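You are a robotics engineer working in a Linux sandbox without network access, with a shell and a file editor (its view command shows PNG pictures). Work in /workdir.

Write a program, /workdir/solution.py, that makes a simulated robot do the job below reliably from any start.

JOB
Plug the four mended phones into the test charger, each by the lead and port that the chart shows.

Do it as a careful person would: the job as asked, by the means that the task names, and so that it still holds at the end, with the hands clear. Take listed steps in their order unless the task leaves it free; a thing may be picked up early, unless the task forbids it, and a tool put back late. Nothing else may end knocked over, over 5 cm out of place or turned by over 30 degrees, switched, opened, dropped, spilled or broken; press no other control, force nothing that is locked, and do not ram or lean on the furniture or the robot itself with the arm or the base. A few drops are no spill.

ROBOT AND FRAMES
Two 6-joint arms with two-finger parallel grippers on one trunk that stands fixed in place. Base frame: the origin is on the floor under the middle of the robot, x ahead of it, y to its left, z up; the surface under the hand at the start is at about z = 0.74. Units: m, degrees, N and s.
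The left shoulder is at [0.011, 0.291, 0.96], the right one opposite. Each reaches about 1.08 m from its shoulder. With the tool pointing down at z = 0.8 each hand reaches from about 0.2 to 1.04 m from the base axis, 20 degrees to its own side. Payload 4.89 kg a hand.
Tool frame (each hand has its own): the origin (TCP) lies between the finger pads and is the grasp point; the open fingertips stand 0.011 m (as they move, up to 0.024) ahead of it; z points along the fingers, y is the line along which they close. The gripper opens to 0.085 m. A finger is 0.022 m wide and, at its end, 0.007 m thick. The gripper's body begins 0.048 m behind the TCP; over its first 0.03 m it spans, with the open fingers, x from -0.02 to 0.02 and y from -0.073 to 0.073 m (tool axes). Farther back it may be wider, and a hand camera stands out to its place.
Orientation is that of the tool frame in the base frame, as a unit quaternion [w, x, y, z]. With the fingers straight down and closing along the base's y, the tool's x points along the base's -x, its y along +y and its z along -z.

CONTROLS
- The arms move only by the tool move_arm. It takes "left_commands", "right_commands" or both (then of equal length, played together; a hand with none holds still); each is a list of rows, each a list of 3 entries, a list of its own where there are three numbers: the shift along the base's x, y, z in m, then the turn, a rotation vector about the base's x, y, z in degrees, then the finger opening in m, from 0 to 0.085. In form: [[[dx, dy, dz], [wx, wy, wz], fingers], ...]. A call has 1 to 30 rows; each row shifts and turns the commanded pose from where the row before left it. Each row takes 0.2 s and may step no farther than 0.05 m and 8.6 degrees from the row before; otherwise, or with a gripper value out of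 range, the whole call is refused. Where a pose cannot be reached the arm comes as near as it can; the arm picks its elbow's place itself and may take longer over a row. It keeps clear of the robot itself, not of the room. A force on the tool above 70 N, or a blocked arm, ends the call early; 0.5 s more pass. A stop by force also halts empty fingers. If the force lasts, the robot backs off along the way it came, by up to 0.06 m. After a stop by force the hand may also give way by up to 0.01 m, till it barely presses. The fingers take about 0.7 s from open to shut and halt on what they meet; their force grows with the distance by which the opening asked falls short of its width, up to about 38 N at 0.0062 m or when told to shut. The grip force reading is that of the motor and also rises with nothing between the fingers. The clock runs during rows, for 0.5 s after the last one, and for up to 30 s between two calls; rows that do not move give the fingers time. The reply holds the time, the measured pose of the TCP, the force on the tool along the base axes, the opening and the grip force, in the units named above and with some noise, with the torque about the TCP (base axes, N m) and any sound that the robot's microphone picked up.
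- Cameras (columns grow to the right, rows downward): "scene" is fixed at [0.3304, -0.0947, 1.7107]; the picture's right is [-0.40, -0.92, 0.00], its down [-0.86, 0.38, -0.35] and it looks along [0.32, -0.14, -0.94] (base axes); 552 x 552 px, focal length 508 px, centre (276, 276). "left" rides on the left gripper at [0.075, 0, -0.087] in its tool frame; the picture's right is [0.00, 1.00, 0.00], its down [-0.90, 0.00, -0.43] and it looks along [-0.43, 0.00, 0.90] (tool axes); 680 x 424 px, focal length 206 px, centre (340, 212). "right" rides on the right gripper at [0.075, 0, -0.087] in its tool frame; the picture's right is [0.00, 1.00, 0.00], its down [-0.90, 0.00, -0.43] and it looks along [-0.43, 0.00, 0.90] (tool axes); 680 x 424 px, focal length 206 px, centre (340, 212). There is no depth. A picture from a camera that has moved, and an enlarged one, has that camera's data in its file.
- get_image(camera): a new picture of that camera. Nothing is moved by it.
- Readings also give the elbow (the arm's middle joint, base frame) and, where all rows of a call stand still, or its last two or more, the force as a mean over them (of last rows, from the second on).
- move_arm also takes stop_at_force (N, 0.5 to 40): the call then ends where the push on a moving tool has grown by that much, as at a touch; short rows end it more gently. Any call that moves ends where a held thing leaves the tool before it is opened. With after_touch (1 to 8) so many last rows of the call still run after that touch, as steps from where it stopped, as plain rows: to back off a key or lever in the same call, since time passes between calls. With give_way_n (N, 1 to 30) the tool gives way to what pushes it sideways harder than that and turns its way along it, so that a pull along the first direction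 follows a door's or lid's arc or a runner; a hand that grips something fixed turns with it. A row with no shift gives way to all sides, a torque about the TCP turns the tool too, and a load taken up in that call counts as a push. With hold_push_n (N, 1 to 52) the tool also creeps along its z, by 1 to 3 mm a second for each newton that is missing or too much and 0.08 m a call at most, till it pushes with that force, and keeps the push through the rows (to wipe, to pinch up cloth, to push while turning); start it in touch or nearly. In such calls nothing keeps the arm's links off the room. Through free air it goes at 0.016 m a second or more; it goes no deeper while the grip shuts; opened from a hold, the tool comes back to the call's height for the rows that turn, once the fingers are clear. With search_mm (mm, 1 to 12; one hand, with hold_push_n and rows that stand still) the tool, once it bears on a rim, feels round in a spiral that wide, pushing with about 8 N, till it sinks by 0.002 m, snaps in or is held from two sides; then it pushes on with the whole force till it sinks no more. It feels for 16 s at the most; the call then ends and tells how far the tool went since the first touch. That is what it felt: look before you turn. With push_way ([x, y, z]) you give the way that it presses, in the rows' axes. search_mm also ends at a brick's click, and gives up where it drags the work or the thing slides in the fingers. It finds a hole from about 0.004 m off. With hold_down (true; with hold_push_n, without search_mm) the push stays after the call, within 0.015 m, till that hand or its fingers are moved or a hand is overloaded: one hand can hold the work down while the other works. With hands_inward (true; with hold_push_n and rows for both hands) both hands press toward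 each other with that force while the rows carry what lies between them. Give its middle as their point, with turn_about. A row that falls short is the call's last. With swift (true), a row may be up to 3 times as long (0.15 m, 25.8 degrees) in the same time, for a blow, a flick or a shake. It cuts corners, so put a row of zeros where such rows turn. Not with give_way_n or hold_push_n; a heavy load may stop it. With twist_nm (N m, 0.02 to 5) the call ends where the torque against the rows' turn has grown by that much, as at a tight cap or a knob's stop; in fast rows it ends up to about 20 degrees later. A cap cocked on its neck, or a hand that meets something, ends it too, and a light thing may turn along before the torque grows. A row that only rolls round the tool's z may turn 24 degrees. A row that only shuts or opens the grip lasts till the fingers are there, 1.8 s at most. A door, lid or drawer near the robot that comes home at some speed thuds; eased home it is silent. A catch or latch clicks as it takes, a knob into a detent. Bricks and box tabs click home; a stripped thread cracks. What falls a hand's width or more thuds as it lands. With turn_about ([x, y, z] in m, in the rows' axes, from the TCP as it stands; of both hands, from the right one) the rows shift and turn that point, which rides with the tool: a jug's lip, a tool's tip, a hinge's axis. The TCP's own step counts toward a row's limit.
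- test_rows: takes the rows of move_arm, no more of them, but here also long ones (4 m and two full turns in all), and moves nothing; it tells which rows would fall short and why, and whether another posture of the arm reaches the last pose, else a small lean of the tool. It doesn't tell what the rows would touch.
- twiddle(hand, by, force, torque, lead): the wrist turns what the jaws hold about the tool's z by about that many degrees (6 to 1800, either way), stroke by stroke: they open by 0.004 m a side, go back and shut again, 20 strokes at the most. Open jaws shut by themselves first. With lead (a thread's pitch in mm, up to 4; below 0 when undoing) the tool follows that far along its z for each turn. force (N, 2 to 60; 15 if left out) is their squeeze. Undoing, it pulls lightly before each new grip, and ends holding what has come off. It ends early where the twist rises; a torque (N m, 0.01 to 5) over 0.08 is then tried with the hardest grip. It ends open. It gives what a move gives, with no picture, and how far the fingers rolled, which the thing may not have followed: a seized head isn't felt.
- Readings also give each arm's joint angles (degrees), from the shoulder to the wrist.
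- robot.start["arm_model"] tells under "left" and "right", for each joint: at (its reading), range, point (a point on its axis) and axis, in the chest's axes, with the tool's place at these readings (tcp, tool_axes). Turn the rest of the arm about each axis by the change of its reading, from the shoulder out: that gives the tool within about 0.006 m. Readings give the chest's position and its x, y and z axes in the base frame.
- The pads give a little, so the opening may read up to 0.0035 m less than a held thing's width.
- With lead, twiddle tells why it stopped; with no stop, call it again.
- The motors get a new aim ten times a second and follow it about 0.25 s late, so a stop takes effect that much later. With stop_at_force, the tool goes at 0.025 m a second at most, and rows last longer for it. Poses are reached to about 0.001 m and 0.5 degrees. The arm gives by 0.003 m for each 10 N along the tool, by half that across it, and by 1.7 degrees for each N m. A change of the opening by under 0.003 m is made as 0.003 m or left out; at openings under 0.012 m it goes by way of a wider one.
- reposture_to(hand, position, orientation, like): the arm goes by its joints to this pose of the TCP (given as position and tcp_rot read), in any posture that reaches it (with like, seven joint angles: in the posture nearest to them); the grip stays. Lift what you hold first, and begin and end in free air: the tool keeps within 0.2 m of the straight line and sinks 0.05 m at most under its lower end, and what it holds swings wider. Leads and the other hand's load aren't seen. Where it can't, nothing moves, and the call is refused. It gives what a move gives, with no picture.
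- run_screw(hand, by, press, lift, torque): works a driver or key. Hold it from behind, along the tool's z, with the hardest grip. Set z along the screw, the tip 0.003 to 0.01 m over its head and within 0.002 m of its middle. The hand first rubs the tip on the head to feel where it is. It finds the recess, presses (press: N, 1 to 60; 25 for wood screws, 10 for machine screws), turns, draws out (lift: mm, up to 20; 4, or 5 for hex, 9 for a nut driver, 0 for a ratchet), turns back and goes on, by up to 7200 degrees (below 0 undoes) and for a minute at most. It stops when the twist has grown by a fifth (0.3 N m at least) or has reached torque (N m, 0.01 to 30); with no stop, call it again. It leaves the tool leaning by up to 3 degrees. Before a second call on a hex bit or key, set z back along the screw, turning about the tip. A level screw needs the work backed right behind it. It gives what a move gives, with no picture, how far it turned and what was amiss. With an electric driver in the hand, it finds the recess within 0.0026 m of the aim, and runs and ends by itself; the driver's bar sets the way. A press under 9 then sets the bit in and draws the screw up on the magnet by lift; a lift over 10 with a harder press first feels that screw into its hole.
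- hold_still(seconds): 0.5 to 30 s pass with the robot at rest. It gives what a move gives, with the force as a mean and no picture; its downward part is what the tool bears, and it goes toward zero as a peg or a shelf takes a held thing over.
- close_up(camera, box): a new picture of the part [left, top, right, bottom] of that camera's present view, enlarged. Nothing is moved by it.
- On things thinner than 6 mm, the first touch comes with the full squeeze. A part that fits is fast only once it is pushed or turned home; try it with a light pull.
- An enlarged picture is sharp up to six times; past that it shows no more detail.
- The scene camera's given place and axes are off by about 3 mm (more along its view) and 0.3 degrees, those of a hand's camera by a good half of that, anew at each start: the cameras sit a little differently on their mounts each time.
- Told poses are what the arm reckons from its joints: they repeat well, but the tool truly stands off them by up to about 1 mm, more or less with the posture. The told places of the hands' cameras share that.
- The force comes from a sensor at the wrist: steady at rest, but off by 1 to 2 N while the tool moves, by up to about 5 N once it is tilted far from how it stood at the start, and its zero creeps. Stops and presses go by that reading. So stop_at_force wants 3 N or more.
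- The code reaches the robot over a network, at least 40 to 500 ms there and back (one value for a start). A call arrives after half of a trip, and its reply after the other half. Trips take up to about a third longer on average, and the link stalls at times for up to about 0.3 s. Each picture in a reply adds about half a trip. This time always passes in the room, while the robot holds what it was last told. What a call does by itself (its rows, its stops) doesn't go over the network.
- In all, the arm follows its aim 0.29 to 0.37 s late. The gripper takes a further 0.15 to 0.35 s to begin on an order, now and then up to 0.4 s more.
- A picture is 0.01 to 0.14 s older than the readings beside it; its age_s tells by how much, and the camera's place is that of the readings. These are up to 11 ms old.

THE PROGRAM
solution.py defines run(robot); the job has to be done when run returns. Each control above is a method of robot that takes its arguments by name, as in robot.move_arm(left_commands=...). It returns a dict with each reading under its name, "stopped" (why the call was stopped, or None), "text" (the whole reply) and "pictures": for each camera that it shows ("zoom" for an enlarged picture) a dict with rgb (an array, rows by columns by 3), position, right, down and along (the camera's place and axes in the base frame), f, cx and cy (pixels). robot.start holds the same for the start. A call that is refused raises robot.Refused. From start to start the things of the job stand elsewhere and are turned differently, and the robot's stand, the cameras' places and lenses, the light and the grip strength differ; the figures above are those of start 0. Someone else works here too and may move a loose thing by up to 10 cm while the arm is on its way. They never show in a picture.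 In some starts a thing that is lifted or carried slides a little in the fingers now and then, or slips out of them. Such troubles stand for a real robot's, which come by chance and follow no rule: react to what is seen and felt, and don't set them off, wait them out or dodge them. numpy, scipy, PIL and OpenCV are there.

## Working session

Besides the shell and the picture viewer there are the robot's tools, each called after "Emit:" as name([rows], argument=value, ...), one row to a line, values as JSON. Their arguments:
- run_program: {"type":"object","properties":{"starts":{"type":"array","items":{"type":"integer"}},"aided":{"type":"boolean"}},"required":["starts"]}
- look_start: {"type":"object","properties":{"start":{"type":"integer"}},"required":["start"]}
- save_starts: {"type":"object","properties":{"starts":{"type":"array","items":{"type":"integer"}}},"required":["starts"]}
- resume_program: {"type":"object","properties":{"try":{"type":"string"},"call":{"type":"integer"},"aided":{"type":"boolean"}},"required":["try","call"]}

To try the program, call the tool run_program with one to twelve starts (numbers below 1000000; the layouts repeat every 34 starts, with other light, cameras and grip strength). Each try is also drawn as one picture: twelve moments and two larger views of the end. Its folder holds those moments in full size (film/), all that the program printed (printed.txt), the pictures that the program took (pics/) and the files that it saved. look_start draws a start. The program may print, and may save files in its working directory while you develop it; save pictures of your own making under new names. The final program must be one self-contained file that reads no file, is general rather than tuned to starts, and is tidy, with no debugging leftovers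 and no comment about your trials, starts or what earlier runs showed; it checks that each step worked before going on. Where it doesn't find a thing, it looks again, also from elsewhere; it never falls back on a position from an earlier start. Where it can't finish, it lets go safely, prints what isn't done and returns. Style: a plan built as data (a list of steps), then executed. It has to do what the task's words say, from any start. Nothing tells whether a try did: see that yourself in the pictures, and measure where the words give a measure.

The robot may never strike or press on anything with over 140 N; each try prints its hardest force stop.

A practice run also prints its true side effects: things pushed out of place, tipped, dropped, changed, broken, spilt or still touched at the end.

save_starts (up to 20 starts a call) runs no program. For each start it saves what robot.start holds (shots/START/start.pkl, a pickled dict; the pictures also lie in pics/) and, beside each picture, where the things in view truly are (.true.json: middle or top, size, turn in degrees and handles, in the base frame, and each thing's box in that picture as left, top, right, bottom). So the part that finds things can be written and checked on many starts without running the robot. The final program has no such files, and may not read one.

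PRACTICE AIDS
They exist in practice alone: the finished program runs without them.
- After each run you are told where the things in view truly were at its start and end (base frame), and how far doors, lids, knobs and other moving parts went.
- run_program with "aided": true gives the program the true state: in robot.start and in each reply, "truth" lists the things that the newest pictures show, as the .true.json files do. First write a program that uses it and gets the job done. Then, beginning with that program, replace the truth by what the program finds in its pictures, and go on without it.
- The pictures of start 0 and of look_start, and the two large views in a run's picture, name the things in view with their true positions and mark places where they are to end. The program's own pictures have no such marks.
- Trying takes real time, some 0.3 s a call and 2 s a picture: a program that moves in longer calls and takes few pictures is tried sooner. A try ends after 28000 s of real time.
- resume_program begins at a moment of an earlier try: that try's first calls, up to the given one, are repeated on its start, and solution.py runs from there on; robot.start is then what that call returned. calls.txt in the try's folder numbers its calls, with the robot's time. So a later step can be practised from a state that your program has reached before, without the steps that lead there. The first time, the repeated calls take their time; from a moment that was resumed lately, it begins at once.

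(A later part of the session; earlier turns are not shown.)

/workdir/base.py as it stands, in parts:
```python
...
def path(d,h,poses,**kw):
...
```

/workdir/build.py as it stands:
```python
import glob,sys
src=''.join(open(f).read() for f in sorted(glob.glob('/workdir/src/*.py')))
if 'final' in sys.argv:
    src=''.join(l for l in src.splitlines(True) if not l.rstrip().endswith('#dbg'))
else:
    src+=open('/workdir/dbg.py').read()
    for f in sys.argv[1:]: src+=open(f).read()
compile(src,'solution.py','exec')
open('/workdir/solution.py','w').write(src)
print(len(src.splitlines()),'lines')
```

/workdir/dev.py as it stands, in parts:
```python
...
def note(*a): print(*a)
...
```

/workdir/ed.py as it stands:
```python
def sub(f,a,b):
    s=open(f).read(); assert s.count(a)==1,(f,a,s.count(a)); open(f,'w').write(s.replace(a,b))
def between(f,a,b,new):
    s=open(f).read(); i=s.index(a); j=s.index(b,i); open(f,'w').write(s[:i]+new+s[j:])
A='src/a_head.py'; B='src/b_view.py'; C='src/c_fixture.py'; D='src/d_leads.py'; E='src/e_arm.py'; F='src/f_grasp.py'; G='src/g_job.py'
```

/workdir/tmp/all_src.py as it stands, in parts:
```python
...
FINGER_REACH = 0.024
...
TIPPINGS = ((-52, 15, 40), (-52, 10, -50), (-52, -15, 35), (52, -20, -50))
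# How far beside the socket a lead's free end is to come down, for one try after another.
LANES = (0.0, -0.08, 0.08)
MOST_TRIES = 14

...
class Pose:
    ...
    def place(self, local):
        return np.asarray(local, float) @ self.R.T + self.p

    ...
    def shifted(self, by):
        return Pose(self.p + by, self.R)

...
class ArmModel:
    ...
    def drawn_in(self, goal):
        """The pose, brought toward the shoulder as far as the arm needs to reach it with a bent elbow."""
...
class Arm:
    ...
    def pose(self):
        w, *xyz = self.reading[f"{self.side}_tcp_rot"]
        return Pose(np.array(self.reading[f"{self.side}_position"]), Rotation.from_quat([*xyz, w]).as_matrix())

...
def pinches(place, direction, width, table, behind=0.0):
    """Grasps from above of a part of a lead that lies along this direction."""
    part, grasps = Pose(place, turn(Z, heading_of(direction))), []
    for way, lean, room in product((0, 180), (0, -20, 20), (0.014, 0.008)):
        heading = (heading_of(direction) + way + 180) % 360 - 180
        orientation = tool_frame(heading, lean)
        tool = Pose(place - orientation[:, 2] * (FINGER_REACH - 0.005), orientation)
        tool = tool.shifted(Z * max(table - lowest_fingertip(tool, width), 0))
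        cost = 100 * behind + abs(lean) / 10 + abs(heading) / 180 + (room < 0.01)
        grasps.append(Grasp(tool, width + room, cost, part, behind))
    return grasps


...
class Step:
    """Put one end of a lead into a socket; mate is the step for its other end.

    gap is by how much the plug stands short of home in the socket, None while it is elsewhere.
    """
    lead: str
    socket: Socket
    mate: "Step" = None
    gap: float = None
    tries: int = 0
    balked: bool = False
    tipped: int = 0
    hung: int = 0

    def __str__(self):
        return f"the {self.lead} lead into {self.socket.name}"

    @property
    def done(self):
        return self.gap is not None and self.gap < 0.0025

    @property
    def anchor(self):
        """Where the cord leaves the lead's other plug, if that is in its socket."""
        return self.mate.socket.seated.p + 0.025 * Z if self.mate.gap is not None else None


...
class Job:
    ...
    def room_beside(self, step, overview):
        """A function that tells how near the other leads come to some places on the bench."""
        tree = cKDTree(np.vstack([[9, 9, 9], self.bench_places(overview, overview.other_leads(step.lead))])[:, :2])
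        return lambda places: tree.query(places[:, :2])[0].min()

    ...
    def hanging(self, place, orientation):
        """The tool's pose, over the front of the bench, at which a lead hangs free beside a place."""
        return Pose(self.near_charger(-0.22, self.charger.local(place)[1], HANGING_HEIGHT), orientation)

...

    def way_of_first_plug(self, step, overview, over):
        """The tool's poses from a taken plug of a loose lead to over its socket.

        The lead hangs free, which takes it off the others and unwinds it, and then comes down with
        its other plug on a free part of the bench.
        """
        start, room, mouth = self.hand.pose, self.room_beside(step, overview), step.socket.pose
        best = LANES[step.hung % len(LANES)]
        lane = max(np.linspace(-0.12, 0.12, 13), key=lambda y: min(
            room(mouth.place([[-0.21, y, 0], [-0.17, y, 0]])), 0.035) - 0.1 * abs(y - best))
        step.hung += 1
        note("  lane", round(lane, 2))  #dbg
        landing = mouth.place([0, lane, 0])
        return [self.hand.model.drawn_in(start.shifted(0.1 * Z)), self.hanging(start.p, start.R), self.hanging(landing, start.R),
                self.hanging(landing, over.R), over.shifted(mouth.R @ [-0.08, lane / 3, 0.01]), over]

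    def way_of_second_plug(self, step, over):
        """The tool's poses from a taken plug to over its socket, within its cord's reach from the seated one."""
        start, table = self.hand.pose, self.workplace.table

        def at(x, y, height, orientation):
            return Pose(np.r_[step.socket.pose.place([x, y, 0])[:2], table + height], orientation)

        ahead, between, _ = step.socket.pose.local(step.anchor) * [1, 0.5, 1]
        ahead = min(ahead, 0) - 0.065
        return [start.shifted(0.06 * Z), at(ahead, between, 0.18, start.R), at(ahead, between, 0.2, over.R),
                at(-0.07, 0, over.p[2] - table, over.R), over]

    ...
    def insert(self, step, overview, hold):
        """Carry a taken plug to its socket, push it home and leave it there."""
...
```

View /workdir/tmp/g.png

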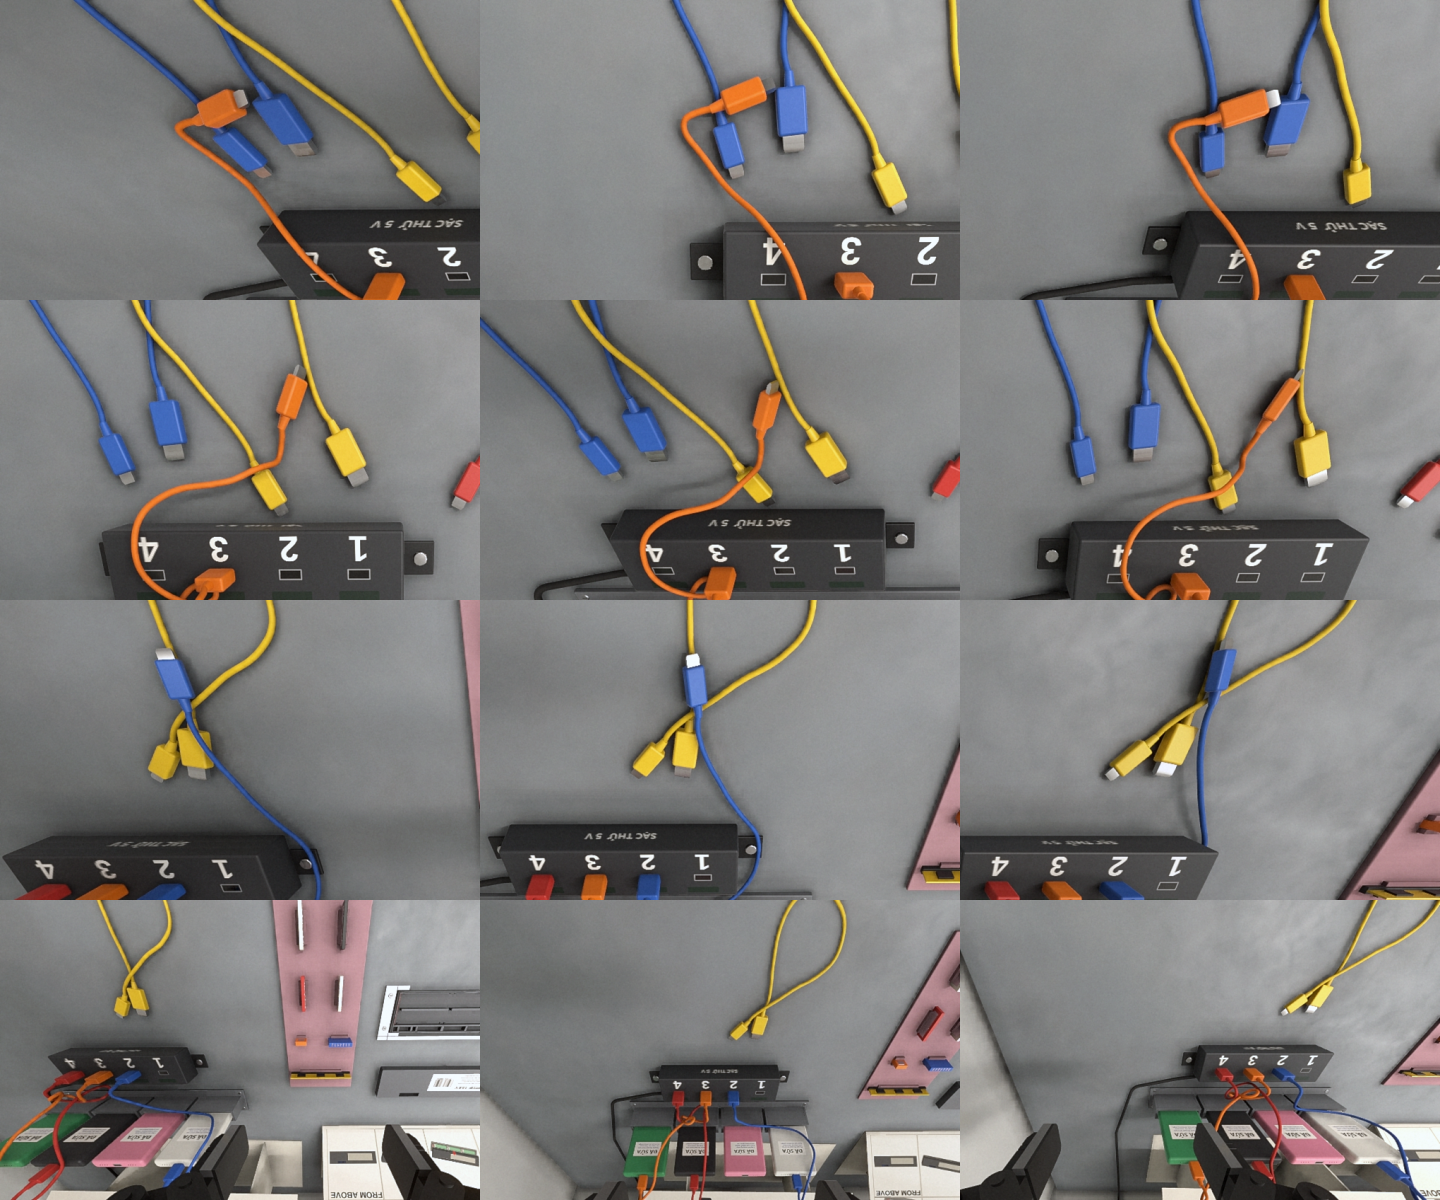

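```bash
cd /workdir && python3 - <<'E'
from ed import *
between(A,"# How far beside the socket a lead's free end","MOST_TRIES","")
sub(G,'''    hung: int = 0
''','''    lanes: list = field(default_factory=list)
''')
between(G,'    def way_of_first_plug(','    def way_of_second_plug','''    def choose_lane(self, step, overview):
        """How far beside the socket a lead's free end is to come down: clear of the others, and not as before."""
        room = self.room_beside(step, overview)

        def worth(lane):
            track = step.socket.pose.place(np.linspace([-0.19, lane, 0], [-0.11, 0.75 * lane, 0], 5))
            return min(room(track), 0.035) - 0.1 * abs(lane) - 0.02 * sum(abs(lane - used) < 0.05 for used in step.lanes)

        step.lanes.append(max(np.linspace(-0.12, 0.12, 13), key=worth))
        note("  lane", round(step.lanes[-1], 2), round(worth(step.lanes[-1]) + 0.02 + 0.1 * abs(step.lanes[-1]), 3))  #dbg
        return step.lanes[-1]

    def way_of_first_plug(self, step, overview, over):
        """The tool's poses from a taken plug of a loose lead to over its socket.

        The lead hangs free, which takes it off the others and unwinds it, and then comes down with
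        its other plug on a free part of the bench.
        """
        start, mouth, lane = self.hand.pose, step.socket.pose, self.choose_lane(step, overview)
        landing = mouth.place([0, lane, 0])
        return [self.hand.model.drawn_in(start.shifted(0.1 * Z)), self.hanging(start.p, start.R), self.hanging(landing, start.R),
                self.hanging(landing, over.R), over.shifted(mouth.R @ [-0.08, lane / 3, 0.01]), over]

''')
sub(F,'''    for way, lean, room in product((0, 180), (0, -20, 20), (0.014, 0.008)):''','''    for way, lean, room, depth in product((0, 180), (0, -20, 20), (0.014, 0.008), (0.005, 0.0025)):''')
sub(F,"(FINGER_REACH - 0.005), orientation)","(FINGER_REACH - depth), orientation)")
sub(F,"abs(heading) / 180 + (room < 0.01)","abs(heading) / 180 + (room < 0.01) + 2 * (depth < 0.004)")
E
cat > tmp/t20.py <<'E'
import sys,pickle,numpy as np,runpy,time
sys.path.insert(0,'/workdir')
E
cat dev.py | head -40; cat src/b_view.py
```

```text
import glob,pickle,sys,time,os,json
sys.path.insert(0,"/workdir")
src=''.join(open(f).read() for f in sorted(glob.glob('/workdir/src/*.py')))
open('/workdir/tmp/all_src.py','w').write(src)
exec(compile(src,'/workdir/tmp/all_src.py','exec'))
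np.set_printoptions(precision=4, suppress=True, linewidth=170)
def LV(run,n,cal=None): return View(pickle.load(open(f'/workdir/runs/{run}/{n}.pkl','rb'))[0],cal or Calibration())
def paint(v):
    im=np.clip(v.rgb,0,255).astype(np.uint8)[:,:,::-1]//2
    for c,col in zip(LEAD_COLOURS,((0,255,255),(255,128,0),(0,140,255),(0,0,255))): im[v.masks[c]]=col
    return np.ascontiguousarray(im)
exec(open('/workdir/dbg.py').read())
def note(*a): print(*a)
def _fat(o):
    if isinstance(o,dict) and o.get('view'):
        v=View.__new__(View); v.rgb=o['rgb'].astype(np.float32); v.camera=v.told=Pose(*o['cam']); v.f=o['f']; v.strictness=1.0; v.centre=o['centre']; v.blinds=[Box(Pose(p,R),s) for p,R,s in o['blinds']]; return v
    if isinstance(o,dict) and o.get('pose'): return Pose(o['p'],o['R'])
    if isinstance(o,list): return [_fat(x) for x in o]
    return o
def K(f):
    o,t=pickle.load(open(f,'rb')); _D['truth']=t; return _fat(o)
SH={'wide':WIDE,'slim':SLIM}
# ---------------------------------------------------------------- pictures

@dataclass
class Calibration:
    """Corrections of a camera: of its told place (see Pose.nudged) and of its colour cast."""
    mount: np.ndarray = field(default_factory=lambda: np.zeros(6))
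    gains: np.ndarray = field(default_factory=lambda: np.ones(3))


class View:
    """A picture with its camera; blinds are boxes that hide what lies behind them."""

    def __init__(self, picture, calibration, blinds=()):
        self.rgb = (picture["rgb"] * calibration.gains).astype(np.float32)
        self.blinds = list(blinds)
        self.strictness = 1.0
        axes = np.array([picture["right"], picture["down"], picture["along"]], float).T
        self.told = Pose(np.array(picture["position"], float), Rotation.from_matrix(axes).as_matrix())
        self.camera = self.told.nudged(calibration.mount)
        self.f = float(picture["f"])
        self.centre = np.array([picture["cx"], picture["cy"]], float) - 0.5

    def project(self, points):
        local = self.camera.local(points)
        return self.centre + self.f * local[..., :2] / np.maximum(local[..., 2:], 1e-4)

    def rays(self, pixels):
        flat = (np.asarray(pixels, float) - self.centre) / self.f
        return unit(np.concatenate([flat, np.ones_like(flat[..., :1])], axis=-1) @ self.camera.R.T)

    def on_plane(self, pixels, point, normal=Z):
        rays = self.rays(pixels)
        return self.camera.p + rays * ((point - self.camera.p) @ normal / (rays @ normal))[..., None]

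    def shows(self, points, margin=0):
        pixels = self.project(points)
        return np.all((pixels >= margin) & (pixels <= np.array(self.rgb.shape[1::-1]) - 1 - margin), axis=-1)

    def sample(self, image, points, how=cv2.INTER_LINEAR):
        """The values of an image of this view at a two-dimensional grid of points."""
        return cv2.remap(image, self.project(points).astype(np.float32), None, how)

    def pixel_size(self, points):
        return self.camera.local(points)[..., 2] / self.f

    @cached_property
    def grey(self):
        return self.rgb.mean(axis=2)

    @cached_property
    def masks(self):
        """For each lead, the pixels of its colour, and those beside them that glare has made paler."""
        hue, saturation, value = cv2.split(cv2.cvtColor(cv2.GaussianBlur(self.rgb, (0, 0), 0.7), cv2.COLOR_RGB2HSV))
        masks = {}
        for colour, (low, high, least) in LEAD_COLOURS.items():
            tinted = (saturation * value > 16) & ((hue - low) % 360 < high - low) & (saturation > 0.6 * least)
            sure = tinted & (saturation > self.strictness * least)
            share, light = (cv2.blur(sure * image, (61, 61)) for image in (np.ones_like(value), value))
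            masks[colour] = sure | tinted & (share > 0.01) & (value * share > light)
        return masks

    def other_leads(self, colour):
        return np.any([mask for name, mask in self.masks.items() if name != colour], axis=0)


def disc(radius):
    return cv2.getStructuringElement(cv2.MORPH_ELLIPSE, (2 * round(radius) + 1,) * 2)


def plane_grid(pose, half_x, half_y, step):
    """Points of the plane z = 0 of a pose; rows run along its x, columns along its y."""
    xs, ys = (step * np.arange(-round(half / step), round(half / step) + 1) for half in (half_x, half_y))
    gx, gy = np.meshgrid(xs, ys, indexing="ij")
    return pose.place(np.stack([gx, gy, np.zeros_like(gx)], axis=-1))


def peak(score, grid):
    """The place of a score map's maximum, between the grid's points, and its height."""
    row, column = np.unravel_index(np.argmax(score[1:-1, 1:-1]), np.subtract(score.shape, 2))
    row, column = row + 1, column + 1
    place = grid[row, column].copy()
    for before, after in (((row - 1, column), (row + 1, column)), ((row, column - 1), (row, column + 1))):
        bend = score[before] - 2 * score[row, column] + score[after]
        if bend < 0:
            place += (grid[after] - grid[before]) / 2 * np.clip((score[before] - score[after]) / (2 * bend), -1, 1)
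    return place, float(score[row, column])
```

```bash
cd /workdir && cat src/c_fixture.py
```

```text
# ---------------------------------------------------------------- charger, phones and chart

def charger_pattern(step):
    """The charger's top as a grey picture on the grid of plane_grid, about the ports' middle."""
    fine = 0.00025
    half = np.array([0.0255, 0.093])
    canvas = np.zeros((2 * np.round(half / fine) + 1).astype(int), np.uint8)

    def pixel(x, y):
        return int((half[1] - y) / fine), int((half[0] - x) / fine)

    for number in range(1, 5):
        y = (2.5 - number) * PORT_PITCH
        cv2.rectangle(canvas, pixel(0.0032, y + 0.007), pixel(-0.0032, y - 0.007), 90, 3)
        cv2.putText(canvas, str(number), pixel(-0.023, y + 0.0065), cv2.FONT_HERSHEY_SIMPLEX, 2.55, 255, 11)
    pattern = cv2.GaussianBlur(canvas[::-1, ::-1].astype(np.float32), (0, 0), step / fine)
    skip = round(step / fine)
    return pattern[::skip, ::skip]


def find_charger(view):
    """The middle of the row of ports, x away from the numbers; None where it is not in view."""
    step = 0.0015
    pattern = charger_pattern(step)
    rows, columns = np.array(pattern.shape) // 2
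    middle = view.on_plane(np.array(view.rgb.shape[1::-1]) * [0.5, 0.4], (TABLE_Z + CHARGER_SIZE[2]) * Z)
    whiteness = view.rgb.min(axis=2).astype(np.float32)
    best, best_score = None, 0.7
    for yaw in range(-45, 46, 3):
        frame = Pose(middle, turn(Z, yaw))
        grid = plane_grid(frame, 0.3, 0.42, step)
        score = cv2.matchTemplate(view.sample(whiteness, grid), pattern[:-4], cv2.TM_CCOEFF_NORMED)
        place, height = peak(score, grid[rows:, columns:])
        if height > best_score:
            best, best_score = Pose(place, frame.R), height
    return best


def socket_contrasts(view, grid, shape, step):
    """For each grid point as a socket's middle: by how much each side of the rim outshines the hole."""
    half = np.array(shape.hole) / 2
    offsets = plane_grid(Pose(np.zeros(3), np.eye(3)), *(half + 0.002), step)[..., :2]
    beyond = np.abs(offsets) - half
    image = view.sample(view.grey, grid)

    def band(middle, side):
        weight = np.exp(-0.5 * ((beyond.max(axis=-1) - middle) / 0.0003) ** 2) * side
        return cv2.filter2D(image, -1, (weight / weight.sum()).astype(np.float32))

    contrasts = []
    for axis in (0, 1):
        for sign in (-1, 1):
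            side = (np.argmax(beyond, axis=-1) == axis) & (sign * offsets[..., axis] > 0)
            rim, hole = band(0.0005, side), band(-0.0008, side)
            contrasts.append(np.maximum(rim - hole, 0) / (rim + hole + 30))
    return np.array(contrasts)


def socket_score(view, grid, shape, step):
    return np.prod(socket_contrasts(view, grid, shape, step), axis=0) ** 0.25


def spot_socket(view, guess, shape, reach=0.005):
    """The pixel of the socket that lies within reach of a guessed pose, or None."""
    if not view.shows(guess.p, margin=15) or unit(view.camera.p - guess.p)[2] < 0.2:
        return None
    step = 0.0002
    border = round(0.009 / step)
    grid = plane_grid(guess, reach + 0.009, reach + 0.009, step)
    score = socket_score(view, grid, shape, step)[border:-border, border:-border]
    place, height = peak(score, grid[border:-border, border:-border])
    inside = np.abs(guess.local(place)).max() < reach - 2 * step
    return view.project(place) if height > 0.06 and inside else None


def find_phone_sockets(views, charger):
    """The row of four sockets that the views show at the height of a phone's top, from left to right."""
    step = 0.0005
    middle = Pose(charger.place([0.09, 0, PHONE_TOP - CHARGER_SIZE[2]]), charger.R)
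    grid = plane_grid(middle, 0.06, 0.22, step)
    total = sum(np.minimum(ndimage.maximum_filter(socket_score(view, grid, SLIM, step), size=13), 0.2) for view in views)
    total = cv2.GaussianBlur(total, (0, 0), 2)
    pitch = round(RACK_PITCH / step)
    width = total.shape[1] - 3 * pitch
    rightmost, _ = peak(sum(np.sqrt(total[:, slot * pitch:slot * pitch + width]) for slot in range(4)), grid)
    return np.array([rightmost + slot * RACK_PITCH * charger.R[:, 1] for slot in (3, 2, 1, 0)])


def port_places(charger):
    return charger.place([[0, (2.5 - number) * PORT_PITCH, 0] for number in range(1, 5)])


def adjust_fixture(views, charger, phones):
    """Fit the charger, the phones' sockets and the camera's mount to the sockets in all views."""
    mount = np.zeros(6)
    for reach in (0.007, 0.003):
        sightings = []
        for view in views:
            view.camera = view.told.nudged(mount)
            for index, place in enumerate([*port_places(charger), *phones]):
                pixel = spot_socket(view, Pose(place, charger.R), WIDE if index < 4 else SLIM, reach)
                if pixel is not None:
                    sightings.append((view, index, pixel))
        if np.bincount([index for _, index, _ in sightings], minlength=8).min() < 2:
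            return None

        def unpack(v):
            moved = charger.nudged([*v[6:9], 0, 0, v[9]])
            rise = moved.p[2] + PHONE_TOP - CHARGER_SIZE[2] + v[10] / 1000
            return moved, np.column_stack([np.array(phones)[:, :2] + v[11:19].reshape(4, 2) / 1000, np.full(4, rise)])

        def misses(v):
            moved, tops = unpack(v)
            places = np.vstack([port_places(moved), tops])
            for view, slip in zip(views, v[19:].reshape(-1, 3)):
                view.camera = view.told.nudged(v[:6]).shifted(slip / 1000)
            seen = [(view.project(places[index]) - pixel) / 0.35 for view, index, pixel in sightings]
            return np.concatenate([*seen, v[:3] / 2.0, v[3:6] / 0.25, v[10:11] / 0.7, v[19:] / 0.3])

        fit = least_squares(misses, np.r_[mount, np.zeros(13 + 3 * len(views))], loss="soft_l1", diff_step=1e-3)
        mount = fit.x[:6]
        charger, phones = unpack(fit.x)
    if np.median(np.abs(fit.fun[:2 * len(sightings)])) > 2.5:
        return None
    for view in views:
        view.camera = view.told.nudged(mount)
    return charger, phones, mount


def colour_gains(view, charger):
    """The gains that make the table in front of the charger grey."""
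    grid = plane_grid(Pose(charger.place([-0.14, 0, -CHARGER_SIZE[2]]), charger.R), 0.1, 0.2, 0.005)
    table = np.median(view.sample(view.rgb, grid)[view.shows(grid)], axis=0)
    return table.mean() / table


def name_colours(samples):
    """Give each of four sampled colours the name of another phone."""
    shares = np.array(samples) / np.max(np.min(samples, axis=1))

    def misses(names):
        return np.linalg.norm(shares - [PHONE_COLOURS[name] for name in names], axis=1)

    names = min(permutations(PHONE_COLOURS), key=lambda names: np.sum(misses(names) ** 2))
    return names if misses(names).max() < 0.35 else None


def phone_colours(view, charger, sockets):
    """The colours of the phones under these sockets, from the strip over their labels."""
    faces = [Pose(socket - charger.R @ [PHONE_SIZE[0] / 2, 0, 0.014], charger.R @ turn(Y, 90)) for socket in sockets]
    return name_colours([np.median(view.sample(view.rgb, plane_grid(face, 0.006, 0.024, 0.002)), axis=(0, 1))
                         for face in faces])


def chart_bar(view, colour, charger):
    """The end pixels, port's end first, of the long straight bar of this colour behind the phones."""
    count, labels = cv2.connectedComponents(view.masks[colour].astype(np.uint8))
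    best = None
    for label in range(1, count):
        pixels = np.argwhere(labels == label)[:, ::-1].astype(float)
        if len(pixels) < 100:
            continue
        middle = pixels.mean(axis=0)
        _, spread, axes = np.linalg.svd(pixels - middle, full_matrices=False)
        along = (pixels - middle) @ axes[0]
        ends = middle + np.outer([along.min(), along.max()], axes[0])
        places = charger.local(view.on_plane(ends, charger.place([0.25, 0, 0]), charger.R[:, 0]))
        length = abs(places[0, 1] - places[1, 1])
        if spread[0] > 8 * spread[1] and length > 0.1 and places[:, 2].min() > 0 and (best is None or length > best[0]):
            best = length, ends[np.argsort(-places[:, 1])], places[:, 2].mean()
    return best and best[1:]


def read_chart(view, charger):
    """The chart's lines as (port, lead, phone); its ports are numbered from the top down."""
    bars = {colour: chart_bar(view, colour, charger) for colour in LEAD_COLOURS}
    if not all(bars.values()):
        return None
    leads = sorted(bars, key=lambda colour: -bars[colour][1])
    icons = []
    for lead in leads:
        start, end = bars[lead][0]
        middle = end + 0.05 * (end - start)
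        icons.append(np.median(cv2.getRectSubPix(view.rgb, (5, 5), tuple(middle)), axis=(0, 1)))
    phones = name_colours(icons)
    return phones and list(zip(range(1, 5), leads, phones))
```

```bash
cd /workdir && python3 build.py && timeout 500 python3 tmp/t6.py | grep -v post | tail -20
```

```text
1690 lines
   press 2 q ok 0 clear -0.006
[0.826, -0.165, 0.776]
   press 0 p ok 0 clear -0.018
   press 0 q ok 0 clear -0.006
   press 3 p ok 0 clear -0.018
   press 3 q ok 0 clear -0.006
   press 2 p ok 0 clear -0.018
   press 2 q ok 0 clear -0.006
[0.726, -0.265, 0.776]
   lay 0 77 (-0.13, 0.2) 0 ok 0 clear -0.0
   carry 0 -10 (0, -0.25) 0 unreachable rows 1 clear 0.003
   press 0 p ok 0 clear -0.018
   press 0 q ok 0 clear -0.006
   lay 3 77 (-0.13, 0.2) 0 ok 0 clear -0.0
   press 3 p ok 0 clear -0.018
   press 3 q ok 0 clear -0.006
   lay 2 77 (-0.13, 0.2) 0 ok 0 clear -0.0
   carry 2 -10 (0, -0.25) 0 unreachable rows 2 clear 0.003
   press 2 p ok 0 clear -0.018
   press 2 q ok 0 clear -0.006
```

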